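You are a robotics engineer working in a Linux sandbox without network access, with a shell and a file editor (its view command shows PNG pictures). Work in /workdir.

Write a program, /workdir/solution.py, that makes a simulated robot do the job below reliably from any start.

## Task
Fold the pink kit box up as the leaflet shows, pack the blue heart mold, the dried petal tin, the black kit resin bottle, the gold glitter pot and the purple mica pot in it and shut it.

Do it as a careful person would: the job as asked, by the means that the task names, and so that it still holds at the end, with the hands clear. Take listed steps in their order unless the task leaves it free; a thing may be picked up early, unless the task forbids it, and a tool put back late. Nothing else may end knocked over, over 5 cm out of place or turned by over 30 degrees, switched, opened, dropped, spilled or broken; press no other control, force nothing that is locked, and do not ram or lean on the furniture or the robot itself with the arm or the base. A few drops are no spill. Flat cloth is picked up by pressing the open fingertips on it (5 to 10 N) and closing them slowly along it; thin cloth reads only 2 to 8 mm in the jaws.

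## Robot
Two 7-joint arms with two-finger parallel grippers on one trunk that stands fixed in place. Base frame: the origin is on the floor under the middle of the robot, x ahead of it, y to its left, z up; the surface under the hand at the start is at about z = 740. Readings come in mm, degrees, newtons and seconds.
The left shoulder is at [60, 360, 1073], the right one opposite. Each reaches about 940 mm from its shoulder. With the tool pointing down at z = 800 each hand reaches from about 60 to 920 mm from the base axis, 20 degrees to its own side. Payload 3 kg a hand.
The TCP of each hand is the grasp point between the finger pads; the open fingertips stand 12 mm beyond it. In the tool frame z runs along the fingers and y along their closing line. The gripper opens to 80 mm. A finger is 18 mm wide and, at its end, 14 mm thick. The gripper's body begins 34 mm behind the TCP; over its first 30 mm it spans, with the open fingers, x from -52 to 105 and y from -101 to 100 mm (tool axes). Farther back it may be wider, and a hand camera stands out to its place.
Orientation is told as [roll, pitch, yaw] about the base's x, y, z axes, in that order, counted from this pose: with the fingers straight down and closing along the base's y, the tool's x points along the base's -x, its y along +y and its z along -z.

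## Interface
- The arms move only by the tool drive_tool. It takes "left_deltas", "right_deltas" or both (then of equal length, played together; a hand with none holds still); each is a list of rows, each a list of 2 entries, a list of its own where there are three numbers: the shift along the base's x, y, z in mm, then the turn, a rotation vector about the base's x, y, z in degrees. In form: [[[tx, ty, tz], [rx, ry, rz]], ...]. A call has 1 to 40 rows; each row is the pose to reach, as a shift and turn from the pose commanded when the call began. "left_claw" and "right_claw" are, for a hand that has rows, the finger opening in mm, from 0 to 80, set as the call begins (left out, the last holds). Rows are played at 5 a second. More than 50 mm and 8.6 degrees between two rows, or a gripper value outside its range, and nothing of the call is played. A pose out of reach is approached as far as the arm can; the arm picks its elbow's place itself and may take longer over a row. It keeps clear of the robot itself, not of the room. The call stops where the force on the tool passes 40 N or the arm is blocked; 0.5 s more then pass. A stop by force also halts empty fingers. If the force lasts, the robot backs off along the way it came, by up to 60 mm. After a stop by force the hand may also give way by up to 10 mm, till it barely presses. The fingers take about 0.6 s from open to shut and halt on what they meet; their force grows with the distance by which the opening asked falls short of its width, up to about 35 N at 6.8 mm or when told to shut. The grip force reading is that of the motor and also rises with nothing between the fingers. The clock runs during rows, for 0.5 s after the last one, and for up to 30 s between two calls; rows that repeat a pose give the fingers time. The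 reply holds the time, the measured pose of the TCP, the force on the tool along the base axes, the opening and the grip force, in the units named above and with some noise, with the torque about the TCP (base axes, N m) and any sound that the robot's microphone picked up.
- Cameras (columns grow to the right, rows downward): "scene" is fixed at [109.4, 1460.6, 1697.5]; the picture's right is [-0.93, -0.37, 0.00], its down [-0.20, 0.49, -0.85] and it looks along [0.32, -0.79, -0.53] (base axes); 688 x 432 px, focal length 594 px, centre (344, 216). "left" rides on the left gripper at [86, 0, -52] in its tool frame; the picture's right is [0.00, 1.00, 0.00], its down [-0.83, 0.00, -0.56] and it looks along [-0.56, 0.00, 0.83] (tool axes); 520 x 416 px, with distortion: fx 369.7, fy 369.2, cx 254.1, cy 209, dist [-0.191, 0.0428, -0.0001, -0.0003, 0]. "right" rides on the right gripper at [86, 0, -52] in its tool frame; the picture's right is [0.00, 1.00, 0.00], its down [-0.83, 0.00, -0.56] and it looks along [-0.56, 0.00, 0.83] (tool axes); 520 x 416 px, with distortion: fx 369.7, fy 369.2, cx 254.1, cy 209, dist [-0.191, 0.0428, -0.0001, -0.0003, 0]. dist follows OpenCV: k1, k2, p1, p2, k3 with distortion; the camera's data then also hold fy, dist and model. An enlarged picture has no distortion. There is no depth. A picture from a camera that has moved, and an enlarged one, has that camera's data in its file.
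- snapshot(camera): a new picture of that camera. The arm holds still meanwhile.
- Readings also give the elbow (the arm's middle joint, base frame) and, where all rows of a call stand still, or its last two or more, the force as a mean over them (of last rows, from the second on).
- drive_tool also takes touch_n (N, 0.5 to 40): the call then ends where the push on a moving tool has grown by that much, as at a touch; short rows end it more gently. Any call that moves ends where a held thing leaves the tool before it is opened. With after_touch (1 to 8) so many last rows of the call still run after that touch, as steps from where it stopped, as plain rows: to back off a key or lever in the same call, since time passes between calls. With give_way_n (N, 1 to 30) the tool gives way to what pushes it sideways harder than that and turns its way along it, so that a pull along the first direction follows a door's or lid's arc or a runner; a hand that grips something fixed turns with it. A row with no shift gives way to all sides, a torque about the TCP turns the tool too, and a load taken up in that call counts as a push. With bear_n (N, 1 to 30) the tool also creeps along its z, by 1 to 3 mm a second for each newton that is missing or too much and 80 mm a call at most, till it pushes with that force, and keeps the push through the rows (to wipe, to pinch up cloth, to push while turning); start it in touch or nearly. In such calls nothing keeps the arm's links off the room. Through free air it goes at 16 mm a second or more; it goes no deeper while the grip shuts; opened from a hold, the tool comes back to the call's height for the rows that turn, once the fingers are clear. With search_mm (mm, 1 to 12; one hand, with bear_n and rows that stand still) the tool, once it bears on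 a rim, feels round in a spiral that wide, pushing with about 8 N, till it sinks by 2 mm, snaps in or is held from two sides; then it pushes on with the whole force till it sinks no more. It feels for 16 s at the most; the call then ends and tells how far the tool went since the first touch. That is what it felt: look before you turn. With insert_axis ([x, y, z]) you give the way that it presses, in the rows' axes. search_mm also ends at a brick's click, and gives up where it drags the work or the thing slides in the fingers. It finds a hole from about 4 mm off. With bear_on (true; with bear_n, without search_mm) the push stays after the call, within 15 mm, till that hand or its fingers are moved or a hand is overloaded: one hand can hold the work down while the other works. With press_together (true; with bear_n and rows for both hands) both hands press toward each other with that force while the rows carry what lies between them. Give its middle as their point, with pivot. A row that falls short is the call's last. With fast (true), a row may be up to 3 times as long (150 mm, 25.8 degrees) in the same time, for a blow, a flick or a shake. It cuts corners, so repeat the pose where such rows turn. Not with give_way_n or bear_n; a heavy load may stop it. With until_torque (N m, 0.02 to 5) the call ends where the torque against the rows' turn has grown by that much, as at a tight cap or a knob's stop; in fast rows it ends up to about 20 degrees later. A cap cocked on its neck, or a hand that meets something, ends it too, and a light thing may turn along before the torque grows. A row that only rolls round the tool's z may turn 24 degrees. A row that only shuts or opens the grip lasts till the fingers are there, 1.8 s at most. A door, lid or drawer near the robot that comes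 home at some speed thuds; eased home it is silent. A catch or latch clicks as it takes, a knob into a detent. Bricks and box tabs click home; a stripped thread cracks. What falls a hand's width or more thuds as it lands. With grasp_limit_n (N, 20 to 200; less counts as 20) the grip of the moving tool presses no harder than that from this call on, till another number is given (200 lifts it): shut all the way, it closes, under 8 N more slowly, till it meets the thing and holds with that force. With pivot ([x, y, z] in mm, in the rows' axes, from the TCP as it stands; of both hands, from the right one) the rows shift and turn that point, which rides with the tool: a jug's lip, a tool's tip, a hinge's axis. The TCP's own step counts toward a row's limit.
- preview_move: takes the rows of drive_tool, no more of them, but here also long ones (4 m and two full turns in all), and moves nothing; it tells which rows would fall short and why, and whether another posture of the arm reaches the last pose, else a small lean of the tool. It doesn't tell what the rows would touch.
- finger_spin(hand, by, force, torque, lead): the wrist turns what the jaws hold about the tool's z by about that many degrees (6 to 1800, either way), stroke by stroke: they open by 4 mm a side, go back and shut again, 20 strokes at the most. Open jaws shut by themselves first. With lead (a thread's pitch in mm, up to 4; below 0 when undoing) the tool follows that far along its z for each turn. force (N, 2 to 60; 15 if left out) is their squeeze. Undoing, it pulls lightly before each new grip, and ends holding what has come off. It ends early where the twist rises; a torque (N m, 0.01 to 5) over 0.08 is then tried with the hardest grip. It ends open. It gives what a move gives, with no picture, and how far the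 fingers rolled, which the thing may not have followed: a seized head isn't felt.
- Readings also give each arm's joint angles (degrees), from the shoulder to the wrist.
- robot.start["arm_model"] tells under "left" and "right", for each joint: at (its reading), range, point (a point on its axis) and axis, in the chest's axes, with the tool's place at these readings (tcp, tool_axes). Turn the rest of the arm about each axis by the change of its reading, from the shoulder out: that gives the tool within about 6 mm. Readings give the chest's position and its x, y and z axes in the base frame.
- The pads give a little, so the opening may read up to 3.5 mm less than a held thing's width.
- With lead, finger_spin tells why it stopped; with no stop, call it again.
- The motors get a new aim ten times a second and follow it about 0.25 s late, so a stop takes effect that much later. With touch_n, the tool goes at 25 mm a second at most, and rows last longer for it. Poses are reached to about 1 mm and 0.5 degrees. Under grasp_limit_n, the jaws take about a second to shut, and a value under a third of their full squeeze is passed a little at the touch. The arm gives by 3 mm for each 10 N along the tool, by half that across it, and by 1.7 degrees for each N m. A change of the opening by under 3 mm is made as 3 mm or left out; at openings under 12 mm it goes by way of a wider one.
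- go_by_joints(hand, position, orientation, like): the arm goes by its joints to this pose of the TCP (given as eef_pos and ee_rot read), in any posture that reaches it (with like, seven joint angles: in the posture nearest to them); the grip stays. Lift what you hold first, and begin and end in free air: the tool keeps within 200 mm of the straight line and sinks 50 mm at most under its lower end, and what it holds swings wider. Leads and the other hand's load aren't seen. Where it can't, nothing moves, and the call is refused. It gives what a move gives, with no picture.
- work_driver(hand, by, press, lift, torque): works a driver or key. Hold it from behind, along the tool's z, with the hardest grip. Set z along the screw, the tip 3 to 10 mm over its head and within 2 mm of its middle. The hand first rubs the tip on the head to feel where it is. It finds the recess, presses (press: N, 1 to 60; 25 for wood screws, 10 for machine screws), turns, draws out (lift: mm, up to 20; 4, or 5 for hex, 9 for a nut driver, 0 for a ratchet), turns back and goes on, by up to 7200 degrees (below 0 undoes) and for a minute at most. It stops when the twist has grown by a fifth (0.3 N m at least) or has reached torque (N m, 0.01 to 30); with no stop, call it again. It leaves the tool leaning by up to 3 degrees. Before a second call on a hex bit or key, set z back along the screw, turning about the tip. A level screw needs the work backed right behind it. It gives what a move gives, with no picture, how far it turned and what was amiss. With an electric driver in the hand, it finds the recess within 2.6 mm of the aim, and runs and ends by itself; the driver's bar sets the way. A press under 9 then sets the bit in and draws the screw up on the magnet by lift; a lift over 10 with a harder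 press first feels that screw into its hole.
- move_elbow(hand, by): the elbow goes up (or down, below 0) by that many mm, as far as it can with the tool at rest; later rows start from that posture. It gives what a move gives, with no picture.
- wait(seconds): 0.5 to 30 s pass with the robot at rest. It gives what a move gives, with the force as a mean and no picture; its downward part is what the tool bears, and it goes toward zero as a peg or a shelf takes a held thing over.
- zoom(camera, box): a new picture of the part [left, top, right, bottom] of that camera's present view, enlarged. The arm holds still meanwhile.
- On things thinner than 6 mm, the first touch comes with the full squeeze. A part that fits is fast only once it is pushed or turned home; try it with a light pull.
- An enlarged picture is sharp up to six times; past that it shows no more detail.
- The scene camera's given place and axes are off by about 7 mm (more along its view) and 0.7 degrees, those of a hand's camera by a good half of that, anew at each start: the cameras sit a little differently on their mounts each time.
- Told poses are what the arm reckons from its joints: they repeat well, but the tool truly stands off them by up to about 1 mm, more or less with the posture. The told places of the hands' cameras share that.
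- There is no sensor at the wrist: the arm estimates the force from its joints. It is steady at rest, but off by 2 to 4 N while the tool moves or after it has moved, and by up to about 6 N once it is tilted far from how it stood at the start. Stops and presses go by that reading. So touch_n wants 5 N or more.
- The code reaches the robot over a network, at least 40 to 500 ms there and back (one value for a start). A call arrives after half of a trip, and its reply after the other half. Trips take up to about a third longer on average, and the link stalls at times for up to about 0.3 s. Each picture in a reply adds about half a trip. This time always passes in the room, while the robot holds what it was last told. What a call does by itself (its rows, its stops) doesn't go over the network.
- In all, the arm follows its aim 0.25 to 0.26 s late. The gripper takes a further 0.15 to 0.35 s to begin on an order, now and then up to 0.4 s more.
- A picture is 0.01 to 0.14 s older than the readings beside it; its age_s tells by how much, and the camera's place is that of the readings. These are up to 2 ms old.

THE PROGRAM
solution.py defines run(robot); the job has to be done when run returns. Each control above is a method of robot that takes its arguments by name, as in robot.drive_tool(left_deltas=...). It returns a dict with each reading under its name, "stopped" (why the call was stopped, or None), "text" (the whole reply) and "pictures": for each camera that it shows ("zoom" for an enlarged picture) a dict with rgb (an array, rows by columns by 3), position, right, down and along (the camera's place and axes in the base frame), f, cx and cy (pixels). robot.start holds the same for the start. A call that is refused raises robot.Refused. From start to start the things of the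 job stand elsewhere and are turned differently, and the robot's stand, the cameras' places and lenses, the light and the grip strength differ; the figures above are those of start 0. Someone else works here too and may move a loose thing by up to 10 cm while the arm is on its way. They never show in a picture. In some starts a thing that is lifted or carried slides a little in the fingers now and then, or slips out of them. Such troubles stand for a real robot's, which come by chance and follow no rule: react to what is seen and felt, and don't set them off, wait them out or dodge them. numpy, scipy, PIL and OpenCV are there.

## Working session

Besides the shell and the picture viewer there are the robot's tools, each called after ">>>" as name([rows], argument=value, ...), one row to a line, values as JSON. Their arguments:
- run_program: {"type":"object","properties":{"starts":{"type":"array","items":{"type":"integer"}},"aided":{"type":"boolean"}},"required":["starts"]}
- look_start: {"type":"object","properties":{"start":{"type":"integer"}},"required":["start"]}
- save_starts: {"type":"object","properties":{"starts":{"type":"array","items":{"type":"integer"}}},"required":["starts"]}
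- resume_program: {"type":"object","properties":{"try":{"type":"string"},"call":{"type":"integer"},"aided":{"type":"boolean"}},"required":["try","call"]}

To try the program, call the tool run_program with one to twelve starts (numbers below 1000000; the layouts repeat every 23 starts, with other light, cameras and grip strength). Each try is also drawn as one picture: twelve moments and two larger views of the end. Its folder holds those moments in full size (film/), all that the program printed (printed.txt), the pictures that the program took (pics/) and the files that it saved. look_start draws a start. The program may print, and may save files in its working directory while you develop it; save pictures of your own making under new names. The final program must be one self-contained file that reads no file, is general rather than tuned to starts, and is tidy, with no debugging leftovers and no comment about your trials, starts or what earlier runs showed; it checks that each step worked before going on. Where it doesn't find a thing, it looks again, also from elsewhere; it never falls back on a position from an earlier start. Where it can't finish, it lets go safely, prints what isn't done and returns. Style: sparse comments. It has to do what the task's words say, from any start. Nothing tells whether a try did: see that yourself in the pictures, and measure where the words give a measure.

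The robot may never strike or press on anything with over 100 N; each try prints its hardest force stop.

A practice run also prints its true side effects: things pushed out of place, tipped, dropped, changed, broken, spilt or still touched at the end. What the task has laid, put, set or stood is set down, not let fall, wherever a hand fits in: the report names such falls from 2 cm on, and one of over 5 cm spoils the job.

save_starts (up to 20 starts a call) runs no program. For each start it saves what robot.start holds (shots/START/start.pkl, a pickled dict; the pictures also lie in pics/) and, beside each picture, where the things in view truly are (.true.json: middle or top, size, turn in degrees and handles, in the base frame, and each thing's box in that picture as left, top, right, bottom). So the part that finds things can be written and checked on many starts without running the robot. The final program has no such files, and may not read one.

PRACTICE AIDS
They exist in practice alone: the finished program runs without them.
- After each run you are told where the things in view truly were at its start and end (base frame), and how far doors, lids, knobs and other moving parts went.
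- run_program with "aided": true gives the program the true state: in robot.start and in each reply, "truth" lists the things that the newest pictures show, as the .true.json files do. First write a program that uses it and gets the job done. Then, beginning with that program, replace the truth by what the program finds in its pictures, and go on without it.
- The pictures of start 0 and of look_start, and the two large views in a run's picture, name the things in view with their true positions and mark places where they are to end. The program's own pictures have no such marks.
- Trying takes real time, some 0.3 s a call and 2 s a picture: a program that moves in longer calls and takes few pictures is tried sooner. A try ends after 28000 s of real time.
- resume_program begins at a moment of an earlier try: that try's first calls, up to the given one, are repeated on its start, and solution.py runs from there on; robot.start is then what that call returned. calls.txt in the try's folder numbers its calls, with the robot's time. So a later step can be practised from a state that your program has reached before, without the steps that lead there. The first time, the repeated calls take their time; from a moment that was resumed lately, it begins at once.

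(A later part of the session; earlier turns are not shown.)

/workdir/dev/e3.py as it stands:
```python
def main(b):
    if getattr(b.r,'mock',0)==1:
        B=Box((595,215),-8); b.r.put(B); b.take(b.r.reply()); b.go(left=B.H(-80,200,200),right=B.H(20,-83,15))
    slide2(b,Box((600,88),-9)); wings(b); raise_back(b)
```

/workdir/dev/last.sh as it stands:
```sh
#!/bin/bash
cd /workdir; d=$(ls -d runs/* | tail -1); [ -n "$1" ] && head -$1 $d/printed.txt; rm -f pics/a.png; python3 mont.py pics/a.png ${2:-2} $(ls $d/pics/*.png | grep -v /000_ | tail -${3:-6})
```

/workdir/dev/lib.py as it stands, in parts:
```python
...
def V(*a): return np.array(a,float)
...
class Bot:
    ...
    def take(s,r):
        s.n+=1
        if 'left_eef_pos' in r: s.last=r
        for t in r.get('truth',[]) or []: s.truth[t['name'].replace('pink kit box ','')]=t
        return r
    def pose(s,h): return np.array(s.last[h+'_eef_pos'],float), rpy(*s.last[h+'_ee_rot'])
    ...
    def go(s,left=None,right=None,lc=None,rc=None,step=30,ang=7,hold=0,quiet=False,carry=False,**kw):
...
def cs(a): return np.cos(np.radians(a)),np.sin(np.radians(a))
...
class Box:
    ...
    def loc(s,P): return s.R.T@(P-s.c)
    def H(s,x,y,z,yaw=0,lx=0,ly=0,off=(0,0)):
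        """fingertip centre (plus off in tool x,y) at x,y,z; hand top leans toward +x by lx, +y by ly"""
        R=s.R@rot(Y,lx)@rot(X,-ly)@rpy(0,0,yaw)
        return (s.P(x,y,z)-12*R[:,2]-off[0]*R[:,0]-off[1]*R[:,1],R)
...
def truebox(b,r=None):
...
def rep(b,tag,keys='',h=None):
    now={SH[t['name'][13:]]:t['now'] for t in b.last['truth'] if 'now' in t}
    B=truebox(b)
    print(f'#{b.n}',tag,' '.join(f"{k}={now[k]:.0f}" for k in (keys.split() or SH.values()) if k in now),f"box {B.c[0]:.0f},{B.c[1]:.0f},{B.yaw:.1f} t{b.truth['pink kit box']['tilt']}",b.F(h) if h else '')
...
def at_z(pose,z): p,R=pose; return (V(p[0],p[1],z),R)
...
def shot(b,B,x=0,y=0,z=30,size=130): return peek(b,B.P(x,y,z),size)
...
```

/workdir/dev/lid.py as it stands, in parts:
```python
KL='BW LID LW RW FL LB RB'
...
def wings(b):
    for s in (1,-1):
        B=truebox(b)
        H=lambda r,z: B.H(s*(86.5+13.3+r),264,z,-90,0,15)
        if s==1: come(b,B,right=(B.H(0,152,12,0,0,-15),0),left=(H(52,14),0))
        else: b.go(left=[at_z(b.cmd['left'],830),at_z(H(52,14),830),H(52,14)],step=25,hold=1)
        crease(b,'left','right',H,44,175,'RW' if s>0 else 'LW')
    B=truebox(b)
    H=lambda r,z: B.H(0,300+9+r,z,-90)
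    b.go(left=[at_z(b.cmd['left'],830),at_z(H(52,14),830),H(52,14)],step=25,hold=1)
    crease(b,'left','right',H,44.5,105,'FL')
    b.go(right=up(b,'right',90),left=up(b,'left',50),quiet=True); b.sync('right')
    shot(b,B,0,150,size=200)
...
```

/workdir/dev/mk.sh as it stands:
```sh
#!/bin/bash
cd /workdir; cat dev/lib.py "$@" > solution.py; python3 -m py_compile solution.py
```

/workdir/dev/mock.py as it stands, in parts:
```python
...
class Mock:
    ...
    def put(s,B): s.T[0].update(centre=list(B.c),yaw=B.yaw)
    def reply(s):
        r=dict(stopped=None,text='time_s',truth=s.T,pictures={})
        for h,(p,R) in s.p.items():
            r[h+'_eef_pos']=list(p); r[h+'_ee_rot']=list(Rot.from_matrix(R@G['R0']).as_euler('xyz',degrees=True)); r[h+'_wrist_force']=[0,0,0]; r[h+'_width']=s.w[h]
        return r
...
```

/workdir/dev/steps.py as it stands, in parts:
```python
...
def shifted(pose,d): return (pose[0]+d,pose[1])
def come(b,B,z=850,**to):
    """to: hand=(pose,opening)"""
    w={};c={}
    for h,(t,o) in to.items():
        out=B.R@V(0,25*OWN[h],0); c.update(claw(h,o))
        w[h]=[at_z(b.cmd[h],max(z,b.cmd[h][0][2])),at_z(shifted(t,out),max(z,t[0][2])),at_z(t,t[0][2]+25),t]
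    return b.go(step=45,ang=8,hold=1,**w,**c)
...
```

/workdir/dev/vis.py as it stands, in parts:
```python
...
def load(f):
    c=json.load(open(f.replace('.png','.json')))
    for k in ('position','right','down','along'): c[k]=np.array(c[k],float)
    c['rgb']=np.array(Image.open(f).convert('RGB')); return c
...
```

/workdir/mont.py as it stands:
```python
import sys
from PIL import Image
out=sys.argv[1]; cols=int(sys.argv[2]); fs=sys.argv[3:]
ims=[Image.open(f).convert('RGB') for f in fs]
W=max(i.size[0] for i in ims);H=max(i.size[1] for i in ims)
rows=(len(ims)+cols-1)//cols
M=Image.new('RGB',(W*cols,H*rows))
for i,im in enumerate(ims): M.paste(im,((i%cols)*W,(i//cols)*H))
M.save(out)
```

```bash
cd /workdir
sed -i 's/right=(B.H(0,152,12,0,0,-15),0)/right=(B.H(0,178,14,90,0,-20),0)/; s/rep(b,f.z0 {z0:.1f} pass1.,key,w)/rep(b,f"z0 {z0:.1f} pass1",key+" LID BW",w)/' dev/lid.py; sed -i 's/Box((600,88),-9)/Box((598,82),-9)/' dev/e3.py; bash dev/mk.sh dev/steps.py dev/lid.py dev/e3.py; python3 dev/mock.py 5
```

```text
(no output)
```

>>> resume_program(try="036_start5", call=78, aided=true)

```text
start 5: the program ran to its end; ended at 322 s after 42 calls; force stops 0; side effects: kit box front is still touched; kit box inner is still touched; picture: runs/038_start5/film.png
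truly, at the start (base frame, mm): pink kit box middle [640.0, 183.0, 741.0], turned -6.0 degrees; blue heart mold middle [793.0, -162.0, 757.0], turned -76.0 degrees; pink kit box inside top [640.0, 184.0, 743.0], turned -6.0 degrees; dried petal tin middle [671.0, -206.0, 757.0], turned -68.0 degrees; black kit resin bottle middle [760.0, -84.0, 758.0], turned -67.0 degrees; gold glitter pot middle [675.0, -114.0, 759.0], turned -61.0 degrees; purple mica pot middle [597.0, -148.0, 759.0], turned -79.0 degrees; pink kit box left side middle [522.0, 196.0, 741.0], turned to 0.0 degrees (shut 90.0, open 0.0); pink kit box left front ear middle [510.0, 84.0, 741.0], turned to -0.0 degrees (shut 90.0, open 0.0); pink kit box left back ear middle [535.0, 307.0, 741.0], turned to 0.0 degrees (shut 90.0, open 0.0); pink kit box front wall middle [627.0, 70.0, 741.0], turned to -0.0 degrees (shut 90.0, open 0.0); pink kit box wall top middle [624.0, 40.0, 741.0], turned to -0.0 degrees (shut 90.0, open 0.0); pink kit box back wall middle [652.0, 295.0, 741.0], turned to -0.0 degrees (shut 90.0, open 0.0); pink kit box inner wall middle [621.0, 11.0, 741.0], turned to -0.0 degrees (shut 90.0, open 0.0); pink kit box right side middle [757.0, 170.0, 741.0], turned to 0.0 degrees (shut 90.0, open 0.0); pink kit box right front ear middle [745.0, 58.0, 741.0], turned to -0.0 degrees (shut 90.0, open 0.0)
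truly, at the end (base frame, mm): pink kit box middle [602.0, 83.0, 742.0], turned -9.0 degrees; blue heart mold middle [793.0, -162.0, 757.0], turned -76.0 degrees; pink kit box inside top [602.0, 85.0, 743.0], turned -9.0 degrees; dried petal tin middle [671.0, -206.0, 757.0], turned -68.0 degrees; black kit resin bottle middle [760.0, -84.0, 758.0], turned -67.0 degrees; gold glitter pot middle [675.0, -114.0, 759.0], turned -61.0 degrees; purple mica pot middle [597.0, -148.0, 759.0], turned -79.0 degrees; pink kit box wall top middle [589.0, 1.0, 795.0], turned to 84.6 degrees (shut 90.0, open 0.0); pink kit box inner wall middle [590.0, 4.0, 769.0], turned to 95.9 degrees (shut 90.0, open 0.0); pink kit box front wall middle [589.0, -2.0, 769.0], turned to 89.6 degrees (shut 90.0, open 0.0); pink kit box left front ear middle [527.0, 10.0, 769.0], turned to 89.6 degrees (shut 90.0, open 0.0); pink kit box right front ear middle [651.0, -8.0, 769.0], turned to 89.6 degrees (shut 90.0, open 0.0); pink kit box left side middle [511.0, 97.0, 768.0], turned to 89.0 degrees (shut 90.0, open 0.0); pink kit box lid flap middle [643.0, 353.0, 875.0], turned to 45.6 degrees (shut 90.0, open 0.0); pink kit box right side middle [693.0, 70.0, 768.0], turned to 89.0 degrees (shut 90.0, open 0.0); pink kit box left back ear middle [553.0, 179.0, 769.0], turned to 82.3 degrees (shut 90.0, open 0.0)
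truly, parts that move: pink kit box left side turns from 90 (shut) to 0 (open) degrees: 0 at the start, 0 to 89 on the way, 89 at the end; pink kit box left front ear turns from 90 (shut) to 0 (open) degrees: -0 at the start, -0 to 89.6 on the way, 89.6 at the end; pink kit box left back ear turns from 90 (shut) to 0 (open) degrees: 0 at the start, 0 to 87.4 on the way, 82.3 at the end; pink kit box front wall turns from 90 (shut) to 0 (open) degrees: -0 at the start, -0 to 90.5 on the way, 89.6 at the end; pink kit box wall top turns from 90 (shut) to 0 (open) degrees: -0 at the start, -0 to 84.7 on the way, 84.6 at the end; pink kit box back wall turns from 90 (shut) to 0 (open) degrees: -0 at the start, -0.2 to 61.4 on the way, 19.3 at the end; pink kit box inner wall turns from 90 (shut) to 0 (open) degrees: -0 at the start, -0 to 98.1 on the way, 95.9 at the end; pink kit box right side turns from 90 (shut) to 0 (open) degrees: 0 at the start, 0 to 89 on the way, 89 at the end
#4 slid LS=89 RS=89 LB=82 RB=82 FW=90 WT=83 IW=96 LW=0 FL=0 box 598,83,-8.9 t0 
#10 z0 2.6 pass1 RW=40 LID=0 BW=-0 box 602,86,-7.9 t0 [11.8  2.8  1.8]
#12 pass2 RW=133 box 603,86,-7.6 t0 [ 4.2 -2.1 -1.2]
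#13 over RW=171 box 603,86,-7.6 t0 [-0.9 -2.7  2.4]
#14 bear RW=172 box 603,86,-7.7 t0 [-7.1 -2.7 14.1]
#15 rest BW=-0 LID=0 LW=0 RW=96 FL=0 LB=82 RB=82 box 603,86,-7.7 t0 [-1.  -2.4 -1.7]
#19 z0 2.8 pass1 LW=29 LID=0 BW=-0 box 605,84,-8.9 t0 [-8.8  4.1 -1.5]
#21 pass2 LW=126 box 604,84,-9.2 t0 [-1.6 -2.6  3.2]
#22 over LW=170 box 604,84,-9.3 t0 [ 2.1 -2.8  3. ]
#23 bear LW=172 box 604,84,-9.3 t0 [-2.6 -2.2 13.9]
#24 rest BW=-0 LID=0 LW=95 RW=96 FL=0 LB=82 RB=82 box 604,84,-9.3 t0 [ 0.3 -0.8 -1.6]
#28 z0 0.5 pass1 FL=42 LID=0 BW=-0 box 604,83,-9.1 t0 [-1.5 13.9  5.1]
#29 pass2 FL=110 box 604,83,-9.1 t0 [-0.7  0.6  0. ]
#30 rest BW=-0 LID=0 LW=95 RW=96 FL=55 LB=82 RB=82 box 604,83,-9.3 t0 [-0.1 -1.3 -0.7]
#34 pinched 2.4 9.1 BW=0 LID=1 LW=95 RW=96 FL=65 LB=82 RB=82 box 602,81,-8.8 t0 [ 0.9  2.8 -1. ]
#35 raised BW=24 LID=26 LW=95 RW=96 FL=46 LB=82 RB=82 box 602,83,-8.8 t0 [-1.4  0.7 -0.6]
#36 raised BW=40 LID=43 LW=95 RW=96 FL=34 LB=85 RB=85 box 602,84,-8.9 t3 [-2.4 -0.2 -3.5]
#37 raised BW=61 LID=40 LW=95 RW=96 FL=29 LB=87 RB=87 box 602,84,-8.8 t2 [-1.4 -0.4 -2.7]
#38 back BW=34 LID=24 LW=95 RW=96 FL=44 LB=84 RB=84 box 602,83,-8.8 t0 [-2.1 -1.  -1.4]
#40 rest BW=19 LID=16 LW=95 RW=96 FL=46 LB=82 RB=83 box 602,83,-8.7 t0 [-0.4 -1.1 -1.4]
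```

```bash
cd /workdir; bash dev/last.sh "" 2 2
```

```text
(no output)
```

View /workdir/pics/a.png

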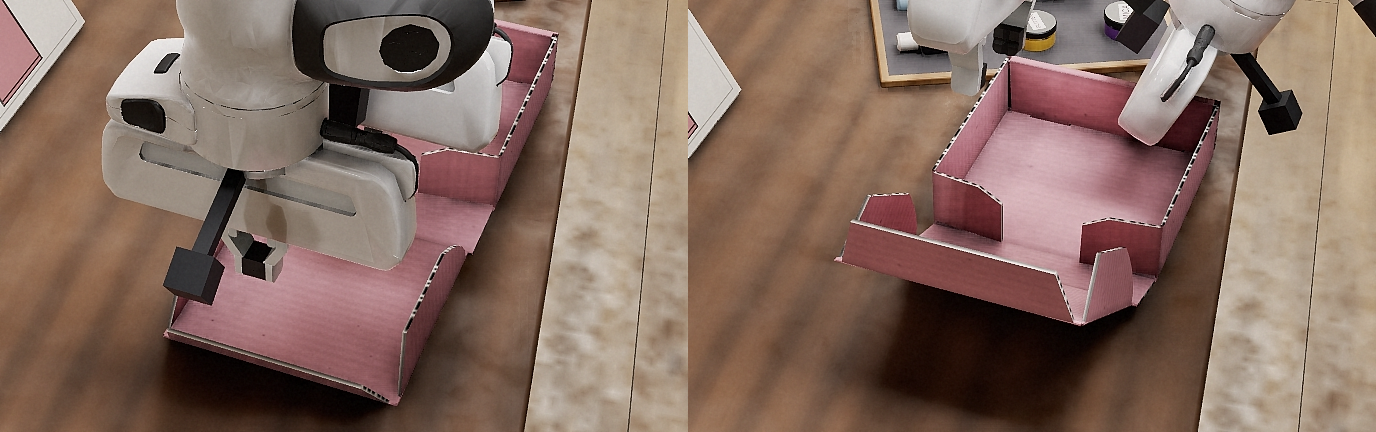

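```bash
cd /workdir
python3 - <<'E'
import json,numpy as np,glob
np.set_printoptions(suppress=True,precision=0,linewidth=200)
for i in range(20):
    T={}
    for f in glob.glob(f'shots/{i}/pics/*.true.json'):
        for t in json.load(open(f))['things']: T[t['name']]=t
    if i==0:
        for k,t in T.items():
            if 'pink' not in k: print(k,{a:b for a,b in t.items() if a not in('name','box')})
    bd=T.get('kit goods board')
    if not bd: print(i,'no board'); continue
    a=np.radians(bd['yaw']+90); R=np.array([[np.cos(a),np.sin(a)],[-np.sin(a),np.cos(a)]]); c=np.array(bd['centre'][:2])
    co=np.array([[140,90],[-140,90]])@R+c
    print(i,c,round(bd['yaw']+90),'corners',co.ravel(),' '.join(f"{R@(np.array(T[k]['centre'][:2])-c)}{(T[k]['yaw']-bd['yaw']+180)%360-180:.0f}" if k in T else '-' for k in ('blue heart mold','dried petal tin','black kit resin bottle','gold glitter pot','purple mica pot')))
E
```

```text
blue heart mold {'centre': [748.0, -193.0, 757.0], 'size': [48.0, 48.0, 18.0], 'yaw': -93.0, 'tilt': 0, 'foot_top_z': [748.0, 766.0]}
dried petal tin {'centre': [618.0, -197.0, 757.0], 'size': [40.0, 62.0, 18.0], 'yaw': -85.0, 'tilt': 0, 'foot_top_z': [748.0, 766.0]}
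black kit resin bottle {'centre': [740.0, -108.0, 758.0], 'size': [30.0, 72.0, 20.0], 'yaw': -84.0, 'tilt': 0, 'foot_top_z': [748.0, 768.0]}
gold glitter pot {'centre': [650.0, -111.0, 759.0], 'size': [40.0, 40.0, 22.0], 'yaw': -78.0, 'tilt': 0, 'foot_top_z': [748.0, 770.0]}
purple mica pot {'centre': [566.0, -120.0, 759.0], 'size': [40.0, 40.0, 22.0], 'yaw': -96.0, 'tilt': 0, 'foot_top_z': [748.0, 770.0]}
kit goods board {'centre': [657.0, -153.0, 744.0], 'size': [180.0, 280.0, 8.0], 'yaw': -88.0, 'tilt': 0, 'foot_top_z': [740.0, 748.0]}
0 [ 657. -153.] 2 corners [794. -58. 514. -68.] [ 90. -43.]-5 [-41. -43.]3 [85. 42.]4 [-6. 42.]10 [-90.  36.]-8
1 [ 687. -145.] -1 corners [829. -57. 549. -53.] [ 90. -42.]-5 [-40. -43.]3 [84. 42.]4 [-6. 43.]10 [-91.  36.]-8
2 [ 694. -141.] -7 corners [844. -69. 566. -35.] [ 90. -43.]-5 [-40. -43.]3 [86. 41.]4 [-5. 42.]10 [-90.  36.]-8
3 no board
4 [ 700. -156.] -11 corners [855. -94. 580. -41.] [ 90. -43.]-5 [-40. -44.]3 [84. 43.]4 [-5. 42.]10 [-90.  35.]-8
5 no board
6 [ 702. -146.] 11 corners [822. -31. 547. -84.] [ 90. -43.]-5 [-40. -43.]3 [86. 42.]4 [-5. 43.]10 [-90.  36.]-8
7 [ 665. -145.] 7 corners [793. -39. 515. -73.] [ 90. -43.]-5 [-39. -43.]3 [86. 42.]4 [-4. 42.]10 [-89.  37.]-8
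8 [ 692. -156.] 6 corners [822. -52. 543. -81.] [ 90. -43.]-5 [-40. -42.]3 [85. 42.]4 [-6. 43.]10 [-90.  37.]-8
9 no board
10 no board
11 no board
12 [ 659. -147.] -1 corners [801. -59. 521. -55.] [ 90. -42.]-5 [-40. -44.]3 [84. 42.]4 [-6. 42.]10 [-91.  35.]-8
13 no board
14 [ 700. -146.] -12 corners [856. -87. 582. -29.] [ 90. -43.]-5 [-40. -43.]3 [85. 42.]4 [-5. 42.]10 [-89.  36.]-8
15 [ 675. -148.] -10 corners [829. -84. 553. -35.] [ 91. -43.]-5 [-40. -44.]3 [85. 42.]4 [-5. 42.]10 [-90.  35.]-8
16 [ 651. -144.] -6 corners [800. -69. 521. -40.] [ 90. -43.]-5 [-40. -42.]3 [85. 42.]4 [-4. 43.]10 [-89.  37.]-8
17 [ 679. -141.] 0 corners [819. -51. 539. -51.] [ 90. -44.]-5 [-40. -43.]3 [85. 41.]4 [-5. 42.]10 [-90.  36.]-8
18 [ 684. -151.] -11 corners [839. -89. 564. -36.] [ 91. -42.]-5 [-40. -42.]3 [86. 42.]4 [-5. 42.]10 [-90.  37.]-8
19 [ 676. -153.] 13 corners [792. -34. 519. -97.] [ 91. -43.]-5 [-40. -42.]3 [86. 42.]4 [-5. 42.]10 [-89.  37.]-8
```

```bash
cd /workdir; cat >> dev/lid.py <<'E'
GOODS={'blue heart mold':(48,18,(-43,-38)),'dried petal tin':(40,18,(-47,36)),'black kit resin bottle':(30,20,(0,-3)),'gold glitter pot':(40,22,(49,-45)),'purple mica pot':(40,22,(49,45))}
def pack(b):
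    B=truebox(b)
    b.go(rc=40,hold=2); b.go(right=shifted(b.cmd['right'],V(-40,0,80)),left=B.H(-60,330,230,0,0,10))
    for n,(w,h,(x,y)) in GOODS.items():
        t=b.truth[n]; I=Box(t['centre'],t['yaw']+90 if 'pot' not in n else 0)
        b.go(right=[at_z(b.cmd['right'],850),I.H(0,0,100),I.H(0,0,40),I.H(0,0,16)],rc=w+24,step=30,hold=1)
        b.go(rc=0,grasp_limit_n=25,hold=3); w0=b.last['right_width']
        b.go(right=[I.H(0,0,95),B.H(x,y,95,90),B.H(x,y,40,90),B.H(x,y,22,90)],carry=True,hold=1)
        b.go(right=B.H(x,y,9.5,90),step=3,touch_n=7,carry=True)
        z=b.pose('right')[0][2]-752
        b.go(rc=w0+8,hold=3); b.go(right=B.H(x,y,100,90))
        t=b.truth[n]; print(n,w0,f'z {z:.1f}',B.loc(V(*t['centre'])),t['yaw']-B.yaw,t['tilt'])
    b.go(rc=40,grasp_limit_n=200)
    rep(b,'packed'); shot(b,B,size=130)
def shut(b):
    B=truebox(b)
    def S(th,ph,s,l,o=80):
        y=86.5+53.2*cs(th)[0]+s*cs(th+ph)[0]+1.5*cs(th+ph)[1]; z=1.5+53.2*cs(th)[1]+s*cs(th+ph)[1]-1.5*cs(th+ph)[0]
        k=13.3*np.clip((180-th-ph-l+10)/20,0,1)
        return B.H(0,y,z,0,0,l,(0,-o/2-k))
    s0=S(19,16,145,50)
    come(b,B,z=900,right=(B.H(-25,-83,33,0,-27,0),40),left=(shifted(s0,B.R@V(0,60,0)),80))
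    b.go(rc=0,hold=3)
    for pts in (((19,16,145,50),(30,18,142,50),(45,20,138,50)),((60,22,135,47),(75,24,135,45)),((90,25,135,42),)):
        b.go(left=[S(*p) for p in pts],step=10,ang=4,hold=1); rep(b,f'{pts[-1]}',KL,'left')
    b.go(rc=40,hold=2)
    R=lambda y,z: B.H(0,y,z,-90,0,-40,(0,0))
    b.go(right=[shifted(b.cmd['right'],V(-25,0,45)),B.H(-40,-150,100,0,-10,-20),B.H(0,-150,70,90,0,-40)],rc=0); rep(b,'free',KL,'left')
    for pts in (((90,35,115,38),(90,45,95,34)),((90,55,85,30),),((90,65,77,27),),((90,70,75,26),)):
        b.go(left=[S(*p) for p in pts],step=6,ang=4,hold=1); rep(b,f'{pts[-1]}',KL,'left')
    shot(b,B,0,0,60,size=150)
E
cat > dev/e3.py <<'E'
def main(b):
    if getattr(b.r,'mock',0)==1:
        B=Box((602,83),-9); b.r.put(B); b.take(b.r.reply()); b.go(left=B.H(0,250,200),right=B.H(-25,-83,33,0,-27,0))
    pack(b); shut(b)
E
bash dev/mk.sh dev/steps.py dev/lid.py dev/e3.py; python3 dev/mock.py 0
```

```text
(no output)
```

>>> resume_program(try="038_start5", call=118, aided=true)

```text
start 5: the program crashed; ended at 370 s after 20 calls; force stops 0; side effects: none; picture: runs/039_start5/film.png
truly, at the start (base frame, mm): pink kit box middle [640.0, 183.0, 741.0], turned -6.0 degrees; blue heart mold middle [793.0, -162.0, 757.0], turned -76.0 degrees; pink kit box inside top [640.0, 184.0, 743.0], turned -6.0 degrees; dried petal tin middle [671.0, -206.0, 757.0], turned -68.0 degrees; black kit resin bottle middle [760.0, -84.0, 758.0], turned -67.0 degrees; gold glitter pot middle [675.0, -114.0, 759.0], turned -61.0 degrees; purple mica pot middle [597.0, -148.0, 759.0], turned -79.0 degrees; pink kit box left side middle [522.0, 196.0, 741.0], turned to 0.0 degrees (shut 90.0, open 0.0); pink kit box left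 front ear middle [510.0, 84.0, 741.0], turned to -0.0 degrees (shut 90.0, open 0.0); pink kit box left back ear middle [535.0, 307.0, 741.0], turned to 0.0 degrees (shut 90.0, open 0.0); pink kit box front wall middle [627.0, 70.0, 741.0], turned to -0.0 degrees (shut 90.0, open 0.0); pink kit box wall top middle [624.0, 40.0, 741.0], turned to -0.0 degrees (shut 90.0, open 0.0); pink kit box back wall middle [652.0, 295.0, 741.0], turned to -0.0 degrees (shut 90.0, open 0.0); pink kit box inner wall middle [621.0, 11.0, 741.0], turned to -0.0 degrees (shut 90.0, open 0.0); pink kit box right side middle [757.0, 170.0, 741.0], turned to 0.0 degrees (shut 90.0, open 0.0); pink kit box right front ear middle [745.0, 58.0, 741.0], turned to -0.0 degrees (shut 90.0, open 0.0)
truly, at the end (base frame, mm): pink kit box middle [595.0, 83.0, 741.0], turned -10.0 degrees; blue heart mold middle [550.0, 53.0, 752.0], turned -9.0 degrees; pink kit box inside top [595.0, 85.0, 743.0], turned -10.0 degrees; dried petal tin middle [560.0, 127.0, 752.0], turned -8.0 degrees; black kit resin bottle middle [601.0, 82.0, 753.0], turned -9.0 degrees; purple mica pot middle [597.0, -148.0, 759.0], turned -79.0 degrees; pink kit box wall top middle [581.0, 1.0, 795.0], turned to 84.8 degrees (shut 90.0, open 0.0); pink kit box inner wall middle [581.0, 4.0, 769.0], turned to 94.4 degrees (shut 90.0, open 0.0); pink kit box right side middle [685.0, 68.0, 768.0], turned to 88.9 degrees (shut 90.0, open 0.0); pink kit box front wall middle [580.0, -3.0, 768.0], turned to 89.5 degrees (shut 90.0, open 0.0); pink kit box left side middle [504.0, 98.0, 768.0], turned to 88.9 degrees (shut 90.0, open 0.0); pink kit box right back ear middle [671.0, 158.0, 769.0], turned to 83.0 degrees (shut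 90.0, open 0.0); pink kit box lid flap middle [640.0, 353.0, 874.0], turned to 45.6 degrees (shut 90.0, open 0.0); pink kit box left back ear middle [547.0, 179.0, 769.0], turned to 82.3 degrees (shut 90.0, open 0.0); pink kit box back wall middle [613.0, 193.0, 750.0], turned to 19.0 degrees (shut 90.0, open 0.0); pink kit box lid middle [629.0, 284.0, 806.0], turned to 16.0 degrees (shut 90.0, open 0.0)
truly, parts that move: pink kit box left side turns from 90 (shut) to 0 (open) degrees: 0 at the start, 0 to 89 on the way, 88.9 at the end; pink kit box left front ear turns from 90 (shut) to 0 (open) degrees: -0 at the start, -0 to -0 on the way, -0 at the end; pink kit box left back ear turns from 90 (shut) to 0 (open) degrees: 0 at the start, 0 to 87.4 on the way, 82.3 at the end; pink kit box front wall turns from 90 (shut) to 0 (open) degrees: -0 at the start, -0 to 90.5 on the way, 89.5 at the end; pink kit box wall top turns from 90 (shut) to 0 (open) degrees: -0 at the start, -0 to 84.8 on the way, 84.8 at the end; pink kit box back wall turns from 90 (shut) to 0 (open) degrees: -0 at the start, -0.2 to 19.3 on the way, 19 at the end; pink kit box inner wall turns from 90 (shut) to 0 (open) degrees: -0 at the start, -0 to 98.1 on the way, 94.4 at the end; pink kit box right side turns from 90 (shut) to 0 (open) degrees: 0 at the start, 0 to 89 on the way, 88.9 at the end
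blue heart mold 47.2 z 10.9 [-46.6 -37.8  12. ] -0.3506602696996577 0
dried petal tin 39.2 z 10.7 [-47.8  36.8  12. ] 0.6493397303003423 0
black kit resin bottle 29.4 z 10.8 [-0.5 -1.5 13. ] -0.3506602696996577 0
Traceback (most recent call last):
  File "solution.py", line 175, in run
    try: main(b)
         ~~~~^^^
  File "solution.py", line 375, in main
    pack(b); shut(b)
    ~~~~^^^
  File "solution.py", line 345, in pack
    t=b.truth[n]; I=Box(t['centre'],t['yaw']+90 if 'pot' not in n else 0)
      ~~~~~~~^^^
KeyError: 'gold glitter pot'
```

```bash
cd /workdir; cat > dev/e3.py <<'E'
def main(b):
    for n in list(GOODS)[:3]: del GOODS[n]
    b.truth['gold glitter pot']=dict(centre=[675,-114,759],yaw=0,tilt=0); b.truth['purple mica pot']=dict(centre=[597,-148,759],yaw=0,tilt=0)
    pack(b); shut(b)
E
sed -i 's/b.go(right=shifted(b.cmd\[.right.\],V(-40,0,80)),left/b.go(right=up(b,"right",60),left/' dev/lid.py; bash dev/mk.sh dev/steps.py dev/lid.py dev/e3.py
```

```text
(no output)
```

>>> resume_program(try="039_start5", call=138, aided=true)

```text
start 5: the program ran to its end; ended at 435 s after 27 calls; force stops 1, the hardest at 48 N; side effects: kit box lid is still touched; picture: runs/040_start5/film.png
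truly, at the start (base frame, mm): pink kit box middle [640.0, 183.0, 741.0], turned -6.0 degrees; blue heart mold middle [793.0, -162.0, 757.0], turned -76.0 degrees; pink kit box inside top [640.0, 184.0, 743.0], turned -6.0 degrees; dried petal tin middle [671.0, -206.0, 757.0], turned -68.0 degrees; black kit resin bottle middle [760.0, -84.0, 758.0], turned -67.0 degrees; gold glitter pot middle [675.0, -114.0, 759.0], turned -61.0 degrees; purple mica pot middle [597.0, -148.0, 759.0], turned -79.0 degrees; pink kit box left side middle [522.0, 196.0, 741.0], turned to 0.0 degrees (shut 90.0, open 0.0); pink kit box left front ear middle [510.0, 84.0, 741.0], turned to -0.0 degrees (shut 90.0, open 0.0); pink kit box left back ear middle [535.0, 307.0, 741.0], turned to 0.0 degrees (shut 90.0, open 0.0); pink kit box front wall middle [627.0, 70.0, 741.0], turned to -0.0 degrees (shut 90.0, open 0.0); pink kit box wall top middle [624.0, 40.0, 741.0], turned to -0.0 degrees (shut 90.0, open 0.0); pink kit box back wall middle [652.0, 295.0, 741.0], turned to -0.0 degrees (shut 90.0, open 0.0); pink kit box inner wall middle [621.0, 11.0, 741.0], turned to -0.0 degrees (shut 90.0, open 0.0); pink kit box right side middle [757.0, 170.0, 741.0], turned to 0.0 degrees (shut 90.0, open 0.0); pink kit box right front ear middle [745.0, 58.0, 741.0], turned to -0.0 degrees (shut 90.0, open 0.0)
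truly, at the end (base frame, mm): pink kit box middle [587.0, 65.0, 741.0], turned -15.0 degrees; blue heart mold middle [540.0, 42.0, 752.0], turned -14.0 degrees; pink kit box inside top [588.0, 67.0, 743.0], turned -15.0 degrees; dried petal tin middle [556.0, 114.0, 752.0], turned -14.0 degrees; black kit resin bottle middle [592.0, 68.0, 753.0], turned -18.0 degrees; gold glitter pot middle [619.0, 12.0, 754.0], turned 13.0 degrees; pink kit box lid middle [597.0, 102.0, 858.0], turned to 41.7 degrees (shut 90.0, open 0.0); pink kit box wall top middle [566.0, -15.0, 795.0], turned to 85.9 degrees (shut 90.0, open 0.0); pink kit box front wall middle [565.0, -18.0, 768.0], turned to 89.5 degrees (shut 90.0, open 0.0); pink kit box back wall middle [610.0, 150.0, 768.0], turned to 87.0 degrees (shut 90.0, open 0.0); pink kit box inner wall middle [567.0, -12.0, 769.0], turned to 93.3 degrees (shut 90.0, open 0.0); pink kit box right back ear middle [669.0, 130.0, 769.0], turned to 89.4 degrees (shut 90.0, open 0.0); pink kit box left back ear middle [548.0, 162.0, 769.0], turned to 89.4 degrees (shut 90.0, open 0.0); pink kit box right lid wing middle [675.0, 63.0, 848.0], turned to 95.4 degrees (shut 90.0, open 0.0); pink kit box left front ear middle [505.0, 1.0, 769.0], turned to 89.6 degrees (shut 90.0, open 0.0); pink kit box left lid wing middle [504.0, 109.0, 848.0], turned to 75.5 degrees (shut 90.0, open 0.0)
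truly, parts that move: pink kit box left side turns from 90 (shut) to 0 (open) degrees: 0 at the start, 0 to 89 on the way, 89 at the end; pink kit box left front ear turns from 90 (shut) to 0 (open) degrees: -0 at the start, -0 to 89.6 on the way, 89.6 at the end; pink kit box left back ear turns from 90 (shut) to 0 (open) degrees: 0 at the start, 0 to 89.4 on the way, 89.4 at the end; pink kit box front wall turns from 90 (shut) to 0 (open) degrees: -0 at the start, -0 to 89.8 on the way, 89.5 at the end; pink kit box wall top turns from 90 (shut) to 0 (open) degrees: -0 at the start, -0 to 85.9 on the way, 85.9 at the end; pink kit box back wall turns from 90 (shut) to 0 (open) degrees: -0 at the start, -0 to 87.5 on the way, 87 at the end; pink kit box inner wall turns from 90 (shut) to 0 (open) degrees: -0 at the start, -0 to 95.9 on the way, 93.3 at the end; pink kit box right side turns from 90 (shut) to 0 (open) degrees: 0 at the start, 0 to 89 on the way, 88.9 at the end
gold glitter pot 38.5 z 23.1 [ 48.6 -44.5  14. ] 29.692007240718397 0
purple mica pot 0.0 z 9.2 [ 125.8 -241.3   19. ] -66.3079927592816 0
#15 packed LS=89 RS=89 LB=82 RB=83 FW=90 WT=85 IW=94 BW=19 RW=96 FL=46 box 599,81,-8.9 t0 
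#19 (45, 20, 138, 50) LID=29 LW=95 RW=95 FL=55 box 599,81,-9.0 t0 [ 1.2 -1.3 -2.3]
#20 (75, 24, 135, 45) LID=41 LW=95 RW=95 FL=55 box 599,81,-9.0 t0 [ 0.3 -0.4  0.2]
#21 (90, 25, 135, 42) LID=45 LW=81 RW=95 FL=55 box 600,81,-9.0 t0 [ 1.4  0.  -0.2]
#23 free BW=75 LID=40 LW=76 RW=95 FL=55 box 588,69,-15.0 t0 [ 0.6  0.3 -0.4]
#24 (90, 45, 95, 34) BW=84 LID=46 LW=76 RW=95 LB=89 RB=89 box 588,69,-15.0 t0 [-0.3  0.5  5.5]
   !! off ['left'] [array([ 1.9,  2.2, 14.8])]
#25 (90, 55, 85, 30) BW=84 LID=46 LW=75 RW=95 LB=89 RB=89 box 589,69,-15.0 t0 [-6.5  5.4 28.6]
   !! stopped in row 2 (left hand): the force on the tool passed its limit at 48 N (the readings are from after the stop); the commanded pose is now the measured one
abort l:[612.9 147.8 844.1] [-33.1  -0.8  -9.9] F[0.  0.1 0.2] w79.8 r:[575.  -74.3 818.2] [ -0.7 -39.9  81.6] F[-0.3 -2.3 -0.9] w0.0
```

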